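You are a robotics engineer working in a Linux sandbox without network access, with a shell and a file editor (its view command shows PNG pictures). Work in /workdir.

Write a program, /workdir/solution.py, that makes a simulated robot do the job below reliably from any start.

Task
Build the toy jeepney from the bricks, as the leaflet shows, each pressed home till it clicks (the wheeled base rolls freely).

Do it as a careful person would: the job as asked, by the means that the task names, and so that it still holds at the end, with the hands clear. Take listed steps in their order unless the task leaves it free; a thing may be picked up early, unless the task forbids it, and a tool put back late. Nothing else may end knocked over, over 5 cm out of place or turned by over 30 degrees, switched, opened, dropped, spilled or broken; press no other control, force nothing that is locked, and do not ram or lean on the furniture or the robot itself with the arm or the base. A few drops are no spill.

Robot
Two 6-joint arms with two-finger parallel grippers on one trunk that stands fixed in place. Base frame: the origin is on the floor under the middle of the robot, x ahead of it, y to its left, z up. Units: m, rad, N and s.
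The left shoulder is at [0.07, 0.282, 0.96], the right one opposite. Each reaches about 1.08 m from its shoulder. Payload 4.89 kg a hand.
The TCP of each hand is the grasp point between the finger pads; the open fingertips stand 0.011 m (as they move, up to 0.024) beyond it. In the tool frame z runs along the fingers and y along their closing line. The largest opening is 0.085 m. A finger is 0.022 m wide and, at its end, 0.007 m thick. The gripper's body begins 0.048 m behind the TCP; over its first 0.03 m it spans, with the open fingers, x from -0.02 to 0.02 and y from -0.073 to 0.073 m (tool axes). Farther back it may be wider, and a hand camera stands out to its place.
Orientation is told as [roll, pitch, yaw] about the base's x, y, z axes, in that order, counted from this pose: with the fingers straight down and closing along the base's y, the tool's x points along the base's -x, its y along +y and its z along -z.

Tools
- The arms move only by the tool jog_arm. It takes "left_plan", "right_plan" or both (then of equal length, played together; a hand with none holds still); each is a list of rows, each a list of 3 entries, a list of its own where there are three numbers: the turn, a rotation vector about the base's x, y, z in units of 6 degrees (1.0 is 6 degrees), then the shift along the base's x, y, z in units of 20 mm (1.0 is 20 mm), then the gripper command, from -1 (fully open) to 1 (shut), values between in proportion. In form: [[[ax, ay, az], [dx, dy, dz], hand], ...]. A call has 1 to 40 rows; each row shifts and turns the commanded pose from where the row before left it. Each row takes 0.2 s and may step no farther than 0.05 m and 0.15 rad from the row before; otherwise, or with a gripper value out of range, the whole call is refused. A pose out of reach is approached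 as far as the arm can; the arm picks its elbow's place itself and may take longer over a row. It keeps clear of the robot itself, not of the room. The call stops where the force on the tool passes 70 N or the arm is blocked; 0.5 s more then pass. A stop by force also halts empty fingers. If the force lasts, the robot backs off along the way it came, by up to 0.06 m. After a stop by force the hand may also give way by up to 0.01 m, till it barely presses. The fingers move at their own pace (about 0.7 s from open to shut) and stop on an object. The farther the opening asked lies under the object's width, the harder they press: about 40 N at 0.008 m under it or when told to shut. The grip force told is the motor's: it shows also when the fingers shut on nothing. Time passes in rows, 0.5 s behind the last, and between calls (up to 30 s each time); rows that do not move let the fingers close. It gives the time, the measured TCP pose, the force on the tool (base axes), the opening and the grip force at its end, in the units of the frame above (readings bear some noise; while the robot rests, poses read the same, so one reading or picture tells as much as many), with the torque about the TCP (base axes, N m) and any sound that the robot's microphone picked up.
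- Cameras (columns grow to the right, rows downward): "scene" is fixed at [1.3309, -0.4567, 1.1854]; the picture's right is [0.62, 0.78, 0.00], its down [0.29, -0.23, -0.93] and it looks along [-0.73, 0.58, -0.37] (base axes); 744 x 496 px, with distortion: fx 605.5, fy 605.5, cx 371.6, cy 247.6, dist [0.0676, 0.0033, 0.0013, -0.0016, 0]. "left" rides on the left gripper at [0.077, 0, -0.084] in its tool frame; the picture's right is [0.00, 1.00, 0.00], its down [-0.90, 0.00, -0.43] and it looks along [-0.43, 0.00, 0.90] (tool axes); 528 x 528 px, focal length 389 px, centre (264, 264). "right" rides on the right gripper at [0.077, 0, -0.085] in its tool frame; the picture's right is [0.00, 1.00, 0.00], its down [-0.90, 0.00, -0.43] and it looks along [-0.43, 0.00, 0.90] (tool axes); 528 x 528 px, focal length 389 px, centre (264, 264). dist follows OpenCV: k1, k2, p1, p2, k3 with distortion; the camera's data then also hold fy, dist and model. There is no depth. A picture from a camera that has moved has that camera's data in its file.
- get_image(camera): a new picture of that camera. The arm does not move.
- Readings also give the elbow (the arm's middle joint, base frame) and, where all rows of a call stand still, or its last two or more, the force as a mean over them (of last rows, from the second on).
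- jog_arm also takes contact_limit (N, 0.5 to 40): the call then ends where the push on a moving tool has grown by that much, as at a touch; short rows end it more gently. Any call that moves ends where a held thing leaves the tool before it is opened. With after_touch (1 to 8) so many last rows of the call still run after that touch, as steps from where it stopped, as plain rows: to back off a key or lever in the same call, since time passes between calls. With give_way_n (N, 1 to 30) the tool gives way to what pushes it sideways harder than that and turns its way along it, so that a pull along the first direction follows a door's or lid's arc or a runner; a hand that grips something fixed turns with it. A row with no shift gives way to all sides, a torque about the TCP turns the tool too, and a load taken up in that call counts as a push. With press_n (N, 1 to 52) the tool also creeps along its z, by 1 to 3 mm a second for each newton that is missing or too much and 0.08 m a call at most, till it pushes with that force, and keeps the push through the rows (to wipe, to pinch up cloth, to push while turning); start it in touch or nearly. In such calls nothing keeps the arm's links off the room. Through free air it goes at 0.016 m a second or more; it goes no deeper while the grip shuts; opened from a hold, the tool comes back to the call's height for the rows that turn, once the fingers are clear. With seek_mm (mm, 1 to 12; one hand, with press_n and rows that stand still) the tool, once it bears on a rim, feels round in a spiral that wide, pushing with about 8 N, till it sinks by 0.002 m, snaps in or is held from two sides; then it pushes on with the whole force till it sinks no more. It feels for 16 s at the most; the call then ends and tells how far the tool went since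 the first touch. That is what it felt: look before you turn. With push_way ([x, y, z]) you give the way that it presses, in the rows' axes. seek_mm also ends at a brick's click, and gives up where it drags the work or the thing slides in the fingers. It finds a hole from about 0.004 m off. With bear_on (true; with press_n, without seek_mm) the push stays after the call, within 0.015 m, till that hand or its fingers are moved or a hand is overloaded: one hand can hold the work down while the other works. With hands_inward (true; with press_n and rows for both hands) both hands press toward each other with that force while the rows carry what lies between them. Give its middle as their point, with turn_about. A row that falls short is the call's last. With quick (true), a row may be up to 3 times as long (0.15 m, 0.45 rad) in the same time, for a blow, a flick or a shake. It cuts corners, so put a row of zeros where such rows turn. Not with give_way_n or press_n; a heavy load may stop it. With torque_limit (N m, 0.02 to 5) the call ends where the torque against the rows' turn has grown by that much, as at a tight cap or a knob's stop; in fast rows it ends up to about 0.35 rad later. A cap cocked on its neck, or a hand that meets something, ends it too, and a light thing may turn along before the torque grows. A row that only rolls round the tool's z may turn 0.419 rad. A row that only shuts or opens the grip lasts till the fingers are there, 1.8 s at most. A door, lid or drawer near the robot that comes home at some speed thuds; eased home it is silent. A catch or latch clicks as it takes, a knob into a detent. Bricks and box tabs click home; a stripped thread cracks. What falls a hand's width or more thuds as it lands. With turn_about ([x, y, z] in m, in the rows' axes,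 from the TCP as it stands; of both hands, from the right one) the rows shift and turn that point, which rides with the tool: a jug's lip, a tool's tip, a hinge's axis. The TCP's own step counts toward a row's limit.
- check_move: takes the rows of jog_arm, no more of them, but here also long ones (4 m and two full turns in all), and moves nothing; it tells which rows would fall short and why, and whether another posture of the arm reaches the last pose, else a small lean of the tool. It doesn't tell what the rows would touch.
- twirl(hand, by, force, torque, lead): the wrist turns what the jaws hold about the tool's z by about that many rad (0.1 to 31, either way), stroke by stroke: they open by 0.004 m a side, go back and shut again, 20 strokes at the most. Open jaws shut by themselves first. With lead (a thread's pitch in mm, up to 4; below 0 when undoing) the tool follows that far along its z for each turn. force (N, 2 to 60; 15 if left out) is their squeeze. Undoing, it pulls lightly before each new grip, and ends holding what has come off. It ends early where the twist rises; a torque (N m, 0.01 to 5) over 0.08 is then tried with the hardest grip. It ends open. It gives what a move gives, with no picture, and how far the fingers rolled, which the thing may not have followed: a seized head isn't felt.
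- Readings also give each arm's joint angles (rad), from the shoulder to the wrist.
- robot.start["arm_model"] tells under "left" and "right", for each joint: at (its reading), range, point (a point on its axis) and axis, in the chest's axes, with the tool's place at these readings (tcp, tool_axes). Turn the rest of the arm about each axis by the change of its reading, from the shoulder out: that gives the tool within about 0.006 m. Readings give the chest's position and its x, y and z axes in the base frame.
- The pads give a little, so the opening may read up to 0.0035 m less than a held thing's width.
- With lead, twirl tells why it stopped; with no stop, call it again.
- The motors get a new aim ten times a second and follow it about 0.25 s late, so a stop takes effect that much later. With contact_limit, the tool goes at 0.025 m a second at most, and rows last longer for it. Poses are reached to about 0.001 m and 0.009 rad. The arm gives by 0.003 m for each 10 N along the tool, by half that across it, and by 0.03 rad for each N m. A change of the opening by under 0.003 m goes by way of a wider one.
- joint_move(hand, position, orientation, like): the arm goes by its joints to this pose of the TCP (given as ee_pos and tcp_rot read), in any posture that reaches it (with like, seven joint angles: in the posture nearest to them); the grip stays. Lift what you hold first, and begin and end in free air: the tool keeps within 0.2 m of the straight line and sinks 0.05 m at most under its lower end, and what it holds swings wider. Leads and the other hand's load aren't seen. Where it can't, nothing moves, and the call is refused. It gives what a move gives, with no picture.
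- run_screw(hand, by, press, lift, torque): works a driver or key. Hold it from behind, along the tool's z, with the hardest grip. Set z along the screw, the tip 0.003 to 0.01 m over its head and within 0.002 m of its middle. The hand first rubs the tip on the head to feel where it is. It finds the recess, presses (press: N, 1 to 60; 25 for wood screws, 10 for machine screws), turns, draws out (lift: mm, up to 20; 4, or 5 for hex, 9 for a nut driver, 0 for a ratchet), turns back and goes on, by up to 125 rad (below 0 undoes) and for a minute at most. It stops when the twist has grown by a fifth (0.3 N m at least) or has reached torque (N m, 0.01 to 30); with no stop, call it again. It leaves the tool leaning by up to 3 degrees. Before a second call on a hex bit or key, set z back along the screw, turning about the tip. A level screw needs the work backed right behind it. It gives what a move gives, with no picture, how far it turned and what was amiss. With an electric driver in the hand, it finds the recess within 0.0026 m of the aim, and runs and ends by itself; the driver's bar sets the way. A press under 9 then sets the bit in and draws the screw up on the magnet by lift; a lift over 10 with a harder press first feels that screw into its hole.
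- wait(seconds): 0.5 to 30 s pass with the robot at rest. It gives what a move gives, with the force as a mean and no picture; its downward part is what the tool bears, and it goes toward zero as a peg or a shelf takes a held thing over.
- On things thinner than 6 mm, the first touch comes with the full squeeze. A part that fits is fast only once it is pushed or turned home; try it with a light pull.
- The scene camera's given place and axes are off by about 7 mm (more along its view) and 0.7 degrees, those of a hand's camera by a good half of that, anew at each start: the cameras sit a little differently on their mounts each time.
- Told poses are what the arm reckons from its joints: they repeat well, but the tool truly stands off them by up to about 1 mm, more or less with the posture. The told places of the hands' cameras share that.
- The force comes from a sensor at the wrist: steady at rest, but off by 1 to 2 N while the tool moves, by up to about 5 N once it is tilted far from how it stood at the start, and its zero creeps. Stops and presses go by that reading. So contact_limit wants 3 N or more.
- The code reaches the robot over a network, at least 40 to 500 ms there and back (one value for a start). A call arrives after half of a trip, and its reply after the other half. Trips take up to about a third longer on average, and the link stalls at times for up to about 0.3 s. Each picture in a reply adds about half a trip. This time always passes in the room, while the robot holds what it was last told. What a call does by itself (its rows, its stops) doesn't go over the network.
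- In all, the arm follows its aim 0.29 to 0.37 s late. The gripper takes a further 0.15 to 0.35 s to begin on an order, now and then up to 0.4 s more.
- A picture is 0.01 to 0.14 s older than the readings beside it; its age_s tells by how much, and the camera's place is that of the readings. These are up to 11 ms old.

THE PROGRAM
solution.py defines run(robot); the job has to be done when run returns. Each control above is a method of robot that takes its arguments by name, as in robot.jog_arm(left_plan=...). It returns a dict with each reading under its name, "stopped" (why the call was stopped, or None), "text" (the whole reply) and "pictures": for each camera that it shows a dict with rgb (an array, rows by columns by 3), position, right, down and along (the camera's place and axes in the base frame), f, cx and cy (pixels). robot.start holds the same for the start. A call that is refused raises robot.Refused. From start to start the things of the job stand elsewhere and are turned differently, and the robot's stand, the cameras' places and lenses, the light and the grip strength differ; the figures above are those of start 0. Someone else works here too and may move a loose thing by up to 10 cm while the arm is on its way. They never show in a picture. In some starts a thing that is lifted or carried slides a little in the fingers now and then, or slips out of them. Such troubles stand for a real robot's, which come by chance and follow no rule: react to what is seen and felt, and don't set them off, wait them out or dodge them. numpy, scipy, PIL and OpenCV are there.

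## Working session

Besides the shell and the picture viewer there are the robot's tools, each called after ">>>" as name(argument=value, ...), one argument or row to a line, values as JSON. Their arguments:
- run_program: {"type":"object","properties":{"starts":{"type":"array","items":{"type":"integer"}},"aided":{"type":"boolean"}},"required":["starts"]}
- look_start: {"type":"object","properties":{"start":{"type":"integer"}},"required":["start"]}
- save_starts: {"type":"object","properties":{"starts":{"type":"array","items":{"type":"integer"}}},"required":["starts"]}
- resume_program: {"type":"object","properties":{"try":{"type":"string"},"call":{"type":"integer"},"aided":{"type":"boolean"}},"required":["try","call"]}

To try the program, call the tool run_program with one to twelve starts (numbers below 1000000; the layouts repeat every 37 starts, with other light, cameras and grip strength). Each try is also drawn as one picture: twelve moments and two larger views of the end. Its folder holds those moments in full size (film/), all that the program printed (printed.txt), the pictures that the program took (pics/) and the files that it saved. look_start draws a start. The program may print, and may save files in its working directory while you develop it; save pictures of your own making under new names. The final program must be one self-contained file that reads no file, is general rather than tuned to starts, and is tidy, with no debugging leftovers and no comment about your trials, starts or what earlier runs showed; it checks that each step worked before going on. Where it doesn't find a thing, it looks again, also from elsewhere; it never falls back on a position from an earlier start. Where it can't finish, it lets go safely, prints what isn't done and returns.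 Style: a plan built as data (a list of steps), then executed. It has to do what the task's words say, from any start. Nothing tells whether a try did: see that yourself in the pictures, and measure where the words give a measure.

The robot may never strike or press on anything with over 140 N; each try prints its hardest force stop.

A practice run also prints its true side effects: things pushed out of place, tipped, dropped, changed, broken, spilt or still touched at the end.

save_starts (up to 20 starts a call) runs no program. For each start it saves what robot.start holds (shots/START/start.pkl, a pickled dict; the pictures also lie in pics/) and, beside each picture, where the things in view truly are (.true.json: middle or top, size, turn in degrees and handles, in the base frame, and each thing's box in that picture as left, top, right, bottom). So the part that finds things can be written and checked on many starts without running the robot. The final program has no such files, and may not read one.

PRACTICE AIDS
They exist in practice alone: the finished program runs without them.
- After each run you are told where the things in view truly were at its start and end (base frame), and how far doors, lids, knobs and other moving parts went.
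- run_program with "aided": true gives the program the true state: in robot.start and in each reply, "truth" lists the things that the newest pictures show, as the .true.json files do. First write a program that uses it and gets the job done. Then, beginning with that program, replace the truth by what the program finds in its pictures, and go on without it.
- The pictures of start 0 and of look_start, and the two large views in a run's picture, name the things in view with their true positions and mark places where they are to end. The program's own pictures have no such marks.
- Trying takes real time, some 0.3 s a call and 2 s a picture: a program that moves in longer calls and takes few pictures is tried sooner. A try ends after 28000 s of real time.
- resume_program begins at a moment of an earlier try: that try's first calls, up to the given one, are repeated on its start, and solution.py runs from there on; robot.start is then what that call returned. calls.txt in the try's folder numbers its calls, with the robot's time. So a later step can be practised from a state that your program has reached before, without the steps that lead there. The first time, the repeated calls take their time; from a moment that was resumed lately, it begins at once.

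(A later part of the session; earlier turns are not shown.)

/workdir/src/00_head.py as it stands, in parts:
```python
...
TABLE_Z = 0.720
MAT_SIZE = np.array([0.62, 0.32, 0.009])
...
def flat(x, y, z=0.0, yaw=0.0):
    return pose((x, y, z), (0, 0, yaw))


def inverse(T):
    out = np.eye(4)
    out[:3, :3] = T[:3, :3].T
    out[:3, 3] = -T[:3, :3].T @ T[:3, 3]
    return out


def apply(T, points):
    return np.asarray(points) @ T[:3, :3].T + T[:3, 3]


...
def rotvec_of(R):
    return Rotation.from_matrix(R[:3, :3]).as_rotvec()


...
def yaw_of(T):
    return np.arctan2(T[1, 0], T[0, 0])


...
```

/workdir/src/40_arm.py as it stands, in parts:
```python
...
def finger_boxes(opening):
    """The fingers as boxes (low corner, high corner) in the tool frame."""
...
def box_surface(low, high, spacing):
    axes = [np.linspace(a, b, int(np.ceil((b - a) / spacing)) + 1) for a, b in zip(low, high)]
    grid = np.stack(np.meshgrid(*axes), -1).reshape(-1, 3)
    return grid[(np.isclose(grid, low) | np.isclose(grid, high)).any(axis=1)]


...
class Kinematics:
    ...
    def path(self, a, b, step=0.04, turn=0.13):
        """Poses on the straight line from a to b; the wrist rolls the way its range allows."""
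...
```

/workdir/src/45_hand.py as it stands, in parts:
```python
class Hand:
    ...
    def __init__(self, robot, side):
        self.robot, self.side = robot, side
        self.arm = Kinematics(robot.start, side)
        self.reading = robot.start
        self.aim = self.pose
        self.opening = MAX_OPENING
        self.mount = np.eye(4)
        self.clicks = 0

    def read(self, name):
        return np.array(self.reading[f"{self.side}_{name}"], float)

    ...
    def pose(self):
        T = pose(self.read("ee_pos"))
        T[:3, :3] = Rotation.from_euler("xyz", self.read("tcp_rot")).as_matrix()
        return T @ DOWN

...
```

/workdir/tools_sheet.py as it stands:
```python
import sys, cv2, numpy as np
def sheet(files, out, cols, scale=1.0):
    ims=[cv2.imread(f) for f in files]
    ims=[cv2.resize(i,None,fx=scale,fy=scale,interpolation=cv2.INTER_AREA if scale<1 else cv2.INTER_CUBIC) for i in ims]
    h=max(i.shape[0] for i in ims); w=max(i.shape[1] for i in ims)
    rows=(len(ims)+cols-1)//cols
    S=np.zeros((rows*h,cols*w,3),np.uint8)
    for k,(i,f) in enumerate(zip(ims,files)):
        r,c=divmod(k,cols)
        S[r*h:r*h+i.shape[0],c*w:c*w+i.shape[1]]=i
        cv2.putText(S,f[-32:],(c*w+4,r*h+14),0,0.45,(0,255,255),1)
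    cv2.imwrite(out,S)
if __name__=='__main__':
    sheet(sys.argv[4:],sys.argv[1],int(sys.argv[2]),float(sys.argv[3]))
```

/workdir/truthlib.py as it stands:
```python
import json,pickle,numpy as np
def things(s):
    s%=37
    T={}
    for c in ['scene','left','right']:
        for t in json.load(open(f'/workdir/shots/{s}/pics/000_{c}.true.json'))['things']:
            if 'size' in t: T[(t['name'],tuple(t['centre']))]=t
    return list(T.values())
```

View /workdir/viz/a.png

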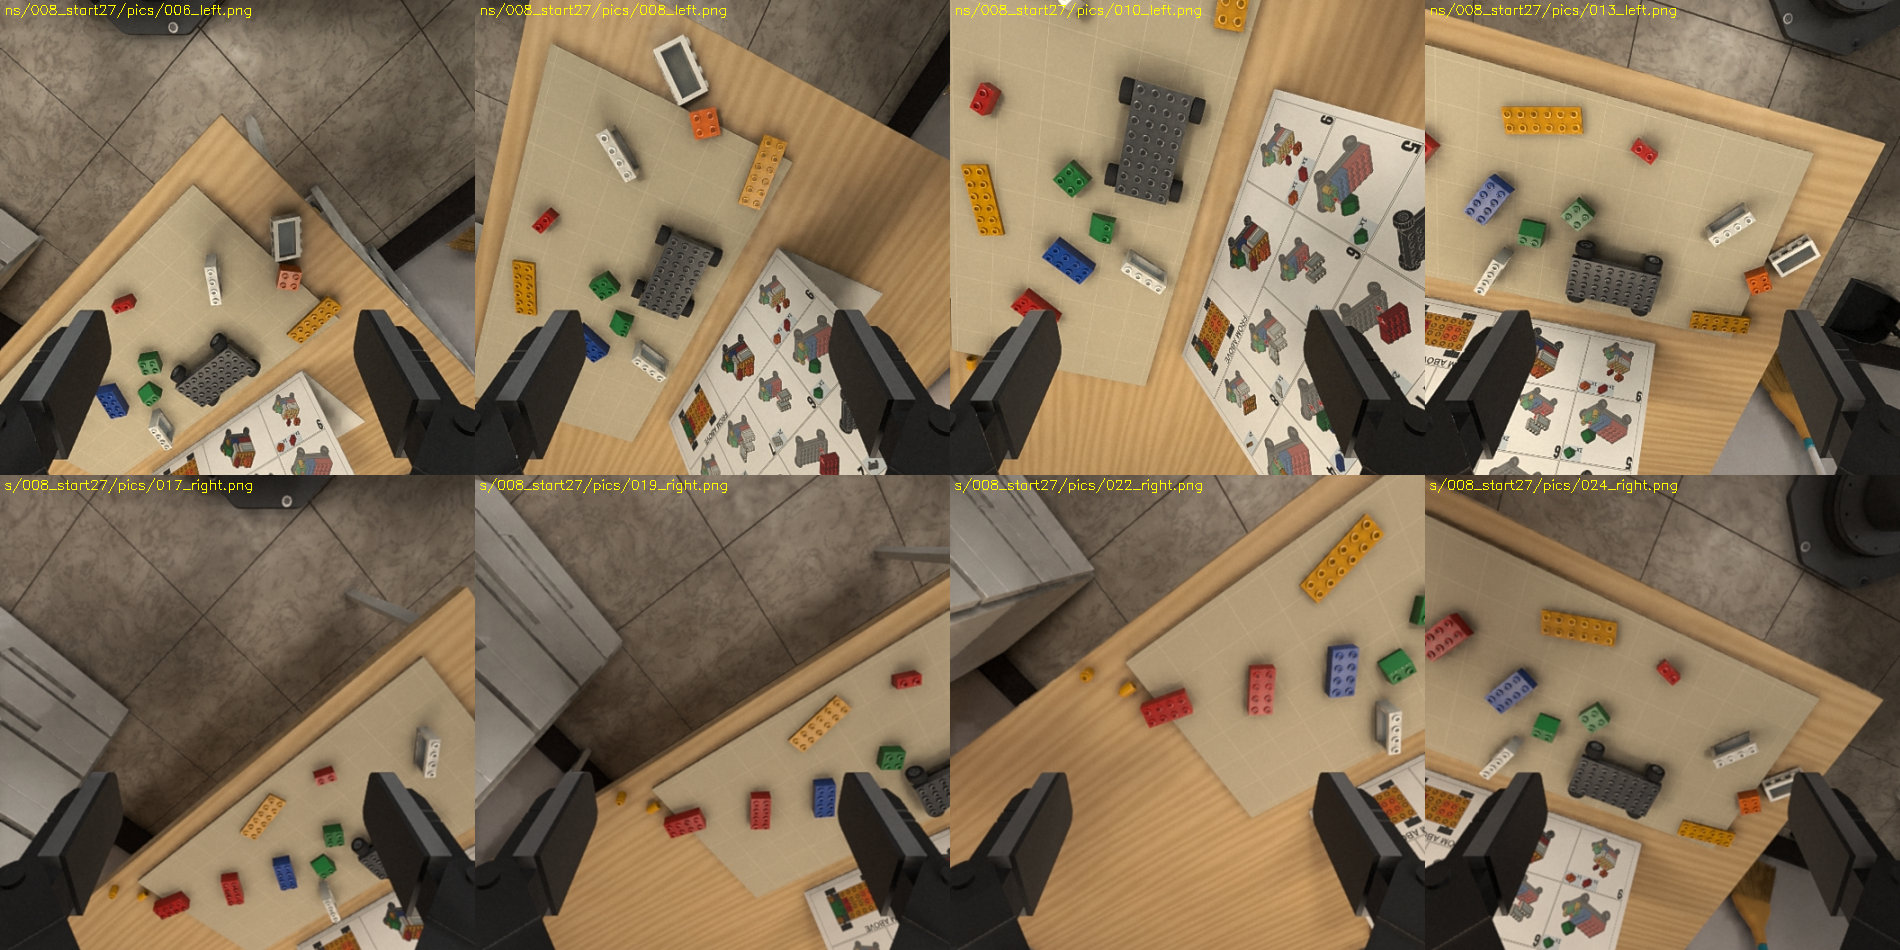

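```bash
cd /workdir; python3 tools_sheet.py viz/a.png 8 0.45 $(for i in $(seq 0 36); do echo shots/$i/pics/000_left.png; done) shots/{1,2,3}/pics/000_right.png
```

```text
(no output)
```

View /workdir/viz/a.png

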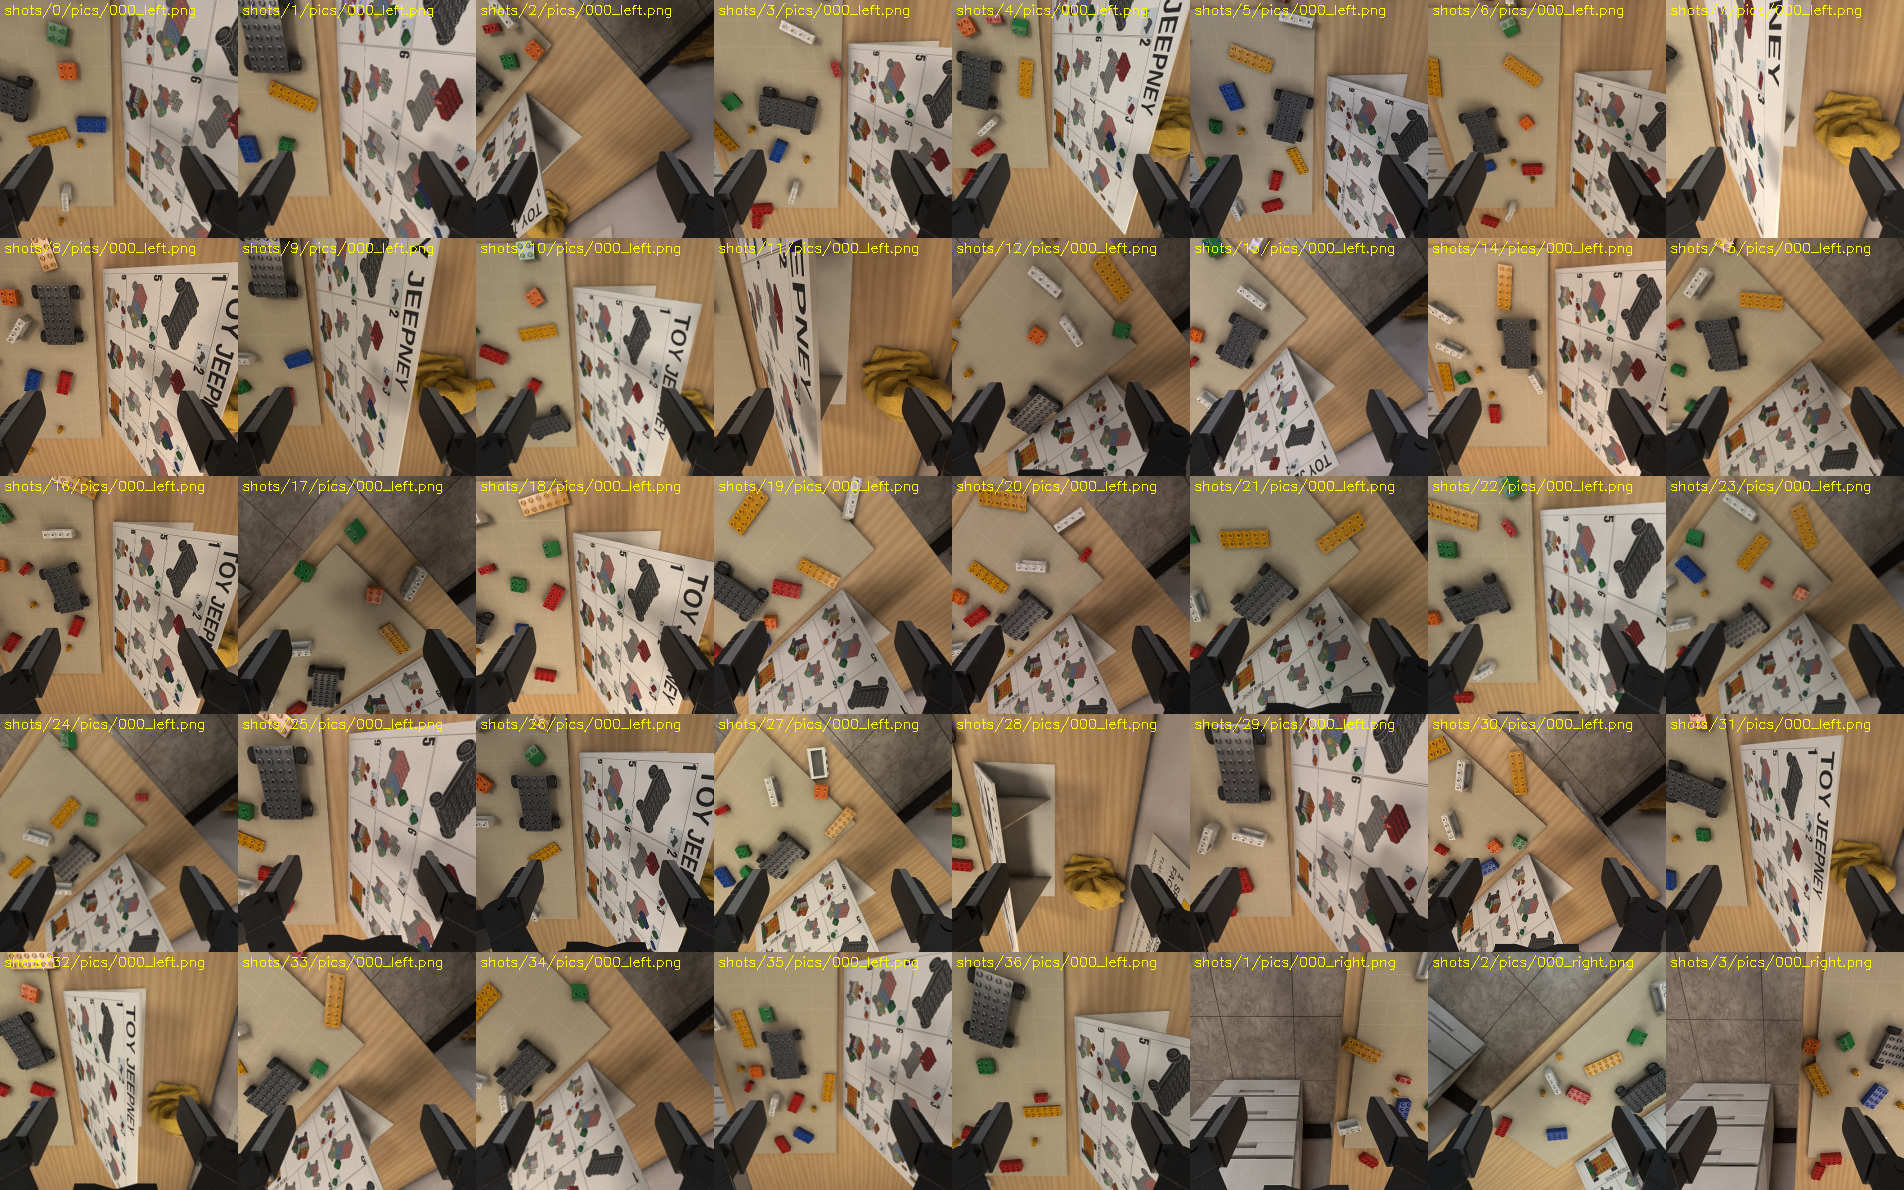

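```bash
cd /workdir; python3 - <<'E'
import pickle,numpy as np,cv2
exec(open('/workdir/src/00_head.py').read())
np.set_printoptions(suppress=True,precision=2,linewidth=150)
for d in pickle.load(open('runs/008_start2/data.pkl','rb')):
    p=d['pic']; C=np.eye(4); C[:3,:3]=np.c_[p['right'],p['down'],p['along']]; C[:3,3]=p['position']
    M=inverse(d['tool'])@C
    print(d['side'],M[:3,3]*1e3,np.degrees(rotvec_of(M)),p['age_s'],(C[:3,3]-apply(d['tool'],[0.077,0,-0.0835]))*1e3)
print(d['keys'])
E
python3 - <<'E'
import pickle,numpy as np,cv2,sys
sys.path.insert(0,'/workdir')
from truthlib import *
np.set_printoptions(suppress=True,precision=2,linewidth=150)
# colour scatter: log(R/G), log(B/G) of mat / wood / leaflet and parts, from start pictures
import collections
acc=collections.defaultdict(list)
for s in range(37):
    d=pickle.load(open(f'/workdir/shots/{s}/start.pkl','rb'))
    for a in ('left','right'):
        p=d['pictures'][a]; im=cv2.GaussianBlur(p['rgb'].astype('f4'),(0,0),1)+4
        def px(P):
            q=np.asarray(P)-p['position']; z=q@p['along']; u=q@p['right']/z*p['f']+264; v=q@p['down']/z*p['f']+264
            ok=(u>2)&(u<525)&(v>2)&(v<310); return im[v[ok].astype(int),u[ok].astype(int)]
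        T=things(s); ring=[]
        for t in T:
            if t['size'][0]<0.2 and t['foot_top_z'][0]==0.729:
                an=np.linspace(0,6.28,30); r=t['size'][0]/2+0.025
                ring.append(px(np.c_[t['centre'][0]+r*np.cos(an),t['centre'][1]+r*np.sin(an),0*an+0.729]))
        ring=np.vstack(ring)
        if len(ring)<80: continue
        mat=np.median(ring,0); acc['MAT'].append(np.log(mat/128)[None])
        for t in T:
            if t['size'][0]<0.2 and t['tilt']==0:
                g=np.random.uniform(-.3,.3,(40,2))*t['size'][:2]; y=np.radians(t['yaw'])
                g=g@np.array([[np.cos(y),np.sin(y)],[-np.sin(y),np.cos(y)]])+t['centre'][:2]
                acc[t['name'].split()[0]].append(np.log(px(np.c_[g,0*g[:,0]+t['foot_top_z'][1]-0.008])/mat))
for k,v in acc.items():
    v=np.vstack(v); f=np.c_[v[:,0]-v[:,1],v[:,2]-v[:,1],v[:,1]]
    print(k,len(v),*[np.percentile(f[:,i],[2,15,50,85,98]) for i in range(3)])
E
```

```text
left [ 77.03   0.41 -82.95] [-19.9 -20.1  88.4] 0.038 [-0.03  0.41 -0.55]
left [ 78.03  -0.45 -83.56] [-20.15 -20.    88.34] 0.027 [-1.12 -0.07  0.05]
left [ 77.05  -0.64 -83.89] [-20.05 -20.02  88.31] 0.045 [-0.36 -0.53  0.39]
left [ 76.5    0.46 -83.38] [-19.95 -19.95  88.49] 0.027 [-0.14  0.66 -0.11]
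right [ 75.77  -0.82 -83.45] [-20.11 -19.86  88.41] 0.021 [ 1.23 -0.82 -0.05]
right [ 76.11  -0.08 -83.25] [-19.96 -20.06  88.34] 0.045 [ 0.89  0.08 -0.25]
right [ 75.98  -0.67 -82.85] [-20.01 -19.99  88.37] 0.034 [ 1.12 -0.48 -0.65]
right [ 76.36  -0.28 -83.15] [-19.96 -19.79  88.51] 0.033 [ 0.49  0.51 -0.35]
['stopped', 'text', 'taken', 'truth', 'pictures']
MAT 56 [0.09 0.11 0.13 0.16 0.18] [-0.27 -0.25 -0.23 -0.21 -0.17] [-0.08 -0.01  0.07  0.18  0.26]
dark 920 [-0.14 -0.1  -0.08 -0.06 -0.02] [0.12 0.16 0.18 0.2  0.21] [-1.2  -0.9  -0.76 -0.55 -0.15]
red 1300 [0.28 0.53 1.   1.36 1.62] [-0.11  0.03  0.09  0.13  0.16] [-1.96 -1.53 -1.16 -0.53 -0.19]
blue 498 [-0.89 -0.67 -0.3  -0.16 -0.13] [0.44 0.53 0.69 0.89 0.96] [-1.15 -0.93 -0.7  -0.35 -0.15]
green 1404 [-1.22 -1.1  -0.86 -0.47 -0.16] [-0.54 -0.48 -0.38 -0.18  0.1 ] [-0.75 -0.52 -0.36 -0.21  0.11]
yellow 2842 [0.07 0.2  0.26 0.3  0.34] [-2.17 -1.62 -0.97 -0.45 -0.04] [-0.74 -0.47 -0.25 -0.08  0.12]
white 1828 [-0.13 -0.08 -0.07 -0.05 -0.03] [0.08 0.12 0.14 0.15 0.16] [-0.26 -0.02  0.21  0.31  0.4 ]
orange 980 [0.16 0.46 0.58 0.66 0.73] [-1.12 -0.85 -0.48 -0.21  0.11] [-0.95 -0.6  -0.45 -0.25  0.13]
```

```bash
cd /workdir; cat > src/20_view.py <<'E'
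# ---------------------------------------------------------------- pictures

class View:
    """One picture of a hand's camera, with the place it was taken from."""

    def __init__(self, hand, picture):
        self.hand, self.tool, self.opening = hand, hand.pose, hand.width
        self.told = np.eye(4)
        self.told[:3] = np.column_stack([picture[key] for key in ("right", "down", "along", "position")])
        self.focal = picture["f"]
        self.middle = np.array([picture["cx"], picture["cy"]]) - 0.5
        self.log = np.log(cv2.GaussianBlur(picture["rgb"].astype(np.float32), (0, 0), 0.7) + 6)
        self.maps = {}

    @property
    def camera(self):
        return self.told @ self.hand.mount

    def project(self, points):
        local = apply(inverse(self.camera), points)
        return local[..., :2] / np.maximum(local[..., 2:], 1e-3) * self.focal + self.middle

    def ray(self, pixel):
        return self.camera[:3, :3] @ np.append((np.asarray(pixel) - self.middle) / self.focal, 1)

    def on_plane(self, pixel, z):
        eye, ray = self.camera[:3, 3], self.ray(pixel)
        return eye + ray * (z - eye[2]) / min(ray[2], -1e-3)

    def outline(self, corner_sets):
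        """Mask of the pixels covered by convex bodies, each given by its corners."""
        mask = np.zeros(self.log.shape[:2], np.uint8)
        for corners in corner_sets:
            pixels = np.clip(self.project(corners), -4000, 4000)
            cv2.fillConvexPoly(mask, cv2.convexHull(np.round(pixels * 8).astype(np.int32)), 1, shift=3)
        return mask

    @property
    def free(self):
        """Mask of the pixels that the hand's own fingers leave free."""
        key = ("free", self.hand.mount.tobytes())
        if key not in self.maps:
            margin = self.hand.doubt
            boxes = finger_boxes(self.opening) + [((-0.02, -0.08, -0.06), (0.02, 0.08, -0.040))]
            corners = [apply(self.tool, box_surface(np.subtract(low, margin), np.add(high, margin), 1))
                       for low, high in boxes]
            self.maps[key] = 1 - self.outline(corners)
        return self.maps[key]

    def lookup(self, image, pixels):
        """The values of an image at the nearest pixels, and which of these can be seen."""
        u, v = np.moveaxis(np.round(pixels).astype(int), -1, 0)
        rows, columns = image.shape[:2]
        inside = (u >= 0) & (u < columns) & (v >= 0) & (v < rows)
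        u, v = np.clip(u, 0, columns - 1), np.clip(v, 0, rows - 1)
        return image[v, u], inside & (self.free[v, u] > 0)


E
cat > src/30_room.py <<'E'
# ---------------------------------------------------------------- mat and leaflet

LEAFLET_WIDTH, LEAFLET_LENGTH, LEAFLET_LEAN = 0.42, 0.305, np.radians(30)
LEAFLET_FACE = pose(rotvec=(np.pi / 2 - LEAFLET_LEAN, 0, 0))


def rectangle_rim(half_x, half_y, inset, count=14):
    """Points along a rectangle's four sides, set in from them by inset."""
    t = np.linspace(-0.9, 0.9, count)
    one, zero = np.ones(count), np.zeros(count)
    sides = [np.c_[t * half_x, s * (half_y - inset) * one, zero] for s in (1, -1)]
    return np.vstack(sides + [np.c_[s * (half_x - inset) * one, t * half_y, zero] for s in (1, -1)])


def best_outline(views, feature, rim, centre, spans, steps):
    """The (x, y, yaw) near centre where feature is higher just inside the rim than just outside."""
    centre, spans, steps = (np.array(a, float) for a in (centre, spans, steps))
    images = [feature(view) for view in views]
    for _ in range(3):
        axes = [c + np.arange(-span, span + 1e-9, step) for c, span, step in zip(centre, spans, steps)]
        shifts = np.stack(np.meshgrid(axes[0], axes[1], [0.0]), -1).reshape(-1, 1, 3)
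        best = (-np.inf, None)
        for yaw in axes[2]:
            inner, outer = (apply(flat(0, 0, TABLE_Z, yaw), rim(s * max(0.7 * steps[0], 0.003))) + shifts
                            for s in (1, -1))
            total, count = 0, 0
            for view, image in zip(views, images):
                (a, seen_a), (b, seen_b) = (view.lookup(image, view.project(p)) for p in (inner, outer))
                total = total + np.clip(a - b, -0.3, 1) * (seen_a & seen_b)
                count = count + (seen_a & seen_b)
            scores = (total / (count + 0.5)).mean(axis=1)
            if scores.max() > best[0]:
                best = (scores.max(), np.append(shifts[scores.argmax(), 0, :2], yaw))
        centre, spans, steps = best[1], 1.5 * steps, steps / 2.5
    return best[0], flat(centre[0], centre[1], TABLE_Z, centre[2])


def find_mat(views):
    """The beige mat is less red than the wood all round it."""
    def rim(inset):
        return rectangle_rim(*MAT_SIZE[:2] / 2, inset) + [0, 0, MAT_SIZE[2]]

    def paleness(view):
        return cv2.blur(view.log[..., 1] - view.log[..., 0], (3, 3)) / 0.12

    return best_outline(views, paleness, rim, (0.70, 0.05, 0), (0.24, 0.32, np.pi / 2), (0.016, 0.016, 0.06))


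def find_leaflet(views, mat):
    """The leaflet leans back from one long side of the mat; its pose is that of its lower edge."""
    def rim(inset):
        points = rectangle_rim(LEAFLET_WIDTH / 2, LEAFLET_LENGTH / 2, inset)
        return apply(LEAFLET_FACE, points + [0, LEAFLET_LENGTH / 2, 0])

    def whiteness(view):
        return cv2.blur(view.log[..., 2] - view.log[..., 0], (3, 3)) / 0.35

    sides = [mat @ flat(0, 0, 0, turn) @ flat(0, MAT_SIZE[1] / 2 + 0.03) for turn in (0, np.pi)]
    return max((best_outline(views, whiteness, rim, (*T[:2, 3], yaw_of(T)), (0.14, 0.14, 0.15), (0.014, 0.014, 0.05))
                for T in sides), key=lambda found: found[0])


E
sed -i 's/        self.mount = np.eye(4)/        self.mount = np.eye(4)\n        self.doubt = 0.005/' src/45_hand.py
cat > dev.py <<'E'
import glob,pickle,time,sys,os
for f in sorted(glob.glob('/workdir/src/*.py')):
    exec(compile(open(f).read(),f,'exec'))
from truthlib import things
np.set_printoptions(suppress=True,precision=3,linewidth=170)
class FakeHand:
    def __init__(s,side):
        s.side=side; s.mount=np.eye(4); s.doubt=0.005; s.mat_colour=None
def load(path):
    H={s:FakeHand(s) for s in ('left','right')}; V=[]
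    for d in pickle.load(open(path,'rb')):
        h=H[d['side']]; h.pose=d['tool']; h.width=d['width']
        p=dict(d['pic']); p['rgb']=cv2.imdecode(p['rgb'],1)
        v=View(h,p); v.rgb=p['rgb']; v.tag=d['tag']; v.truth=d.get('truth'); v.info=d; V.append(v)
    return H,V
def sheet(ims,out,cols):
    h=max(i.shape[0] for i in ims); w=max(i.shape[1] for i in ims); rows=(len(ims)+cols-1)//cols
    S=np.zeros((rows*h,cols*w,3),np.uint8)
    for k,i in enumerate(ims):
        r,c=divmod(k,cols); S[r*h:r*h+i.shape[0],c*w:c*w+i.shape[1]]=i
    cv2.imwrite(out,S)
E
cat > t1.py <<'E'
exec(open('dev.py').read())
ims=[]
for s in (2,27):
    H,V=load(f'runs/008_start{s}/data.pkl')
    t=time.time(); sc,mat=find_mat([V[i] for i in (1,3,6)]); print(sc,mat[:2,3],np.degrees(yaw_of(mat)),time.time()-t)
    t=time.time(); sc,lf=find_leaflet(V,mat); print(sc,lf[:2,3],np.degrees(yaw_of(lf)),time.time()-t)
    for v in [V[i] for i in (0,1,2,7)]:
        im=v.rgb[...,::-1].copy(); im[v.free==0,1]=120
        for P in (apply(mat,rectangle_rim(.31,.16,0)+[0,0,.009]),apply(lf@LEAFLET_FACE,rectangle_rim(.21,.1525,0)+[0,.1525,0])):
            for p in v.project(P): cv2.circle(im,(int(p[0]),int(p[1])),2,(255,0,255),-1)
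        ims.append(cv2.resize(im,None,fx=.8,fy=.8))
sheet(ims,'viz/a.png',4)
E
python3 t1.py
```

```text
0.4492828921801379 [ 0.721 -0.008] -44.69049756105446 1.435495376586914
0.36228478829019645 [0.877 0.098] -43.48728619127972 0.4541294574737549
0.3564087584513385 [0.792 0.057] -44.82800743188586 1.4161286354064941
0.2517880215869199 [0.947 0.188] -45.57285256555593 0.45699048042297363
```

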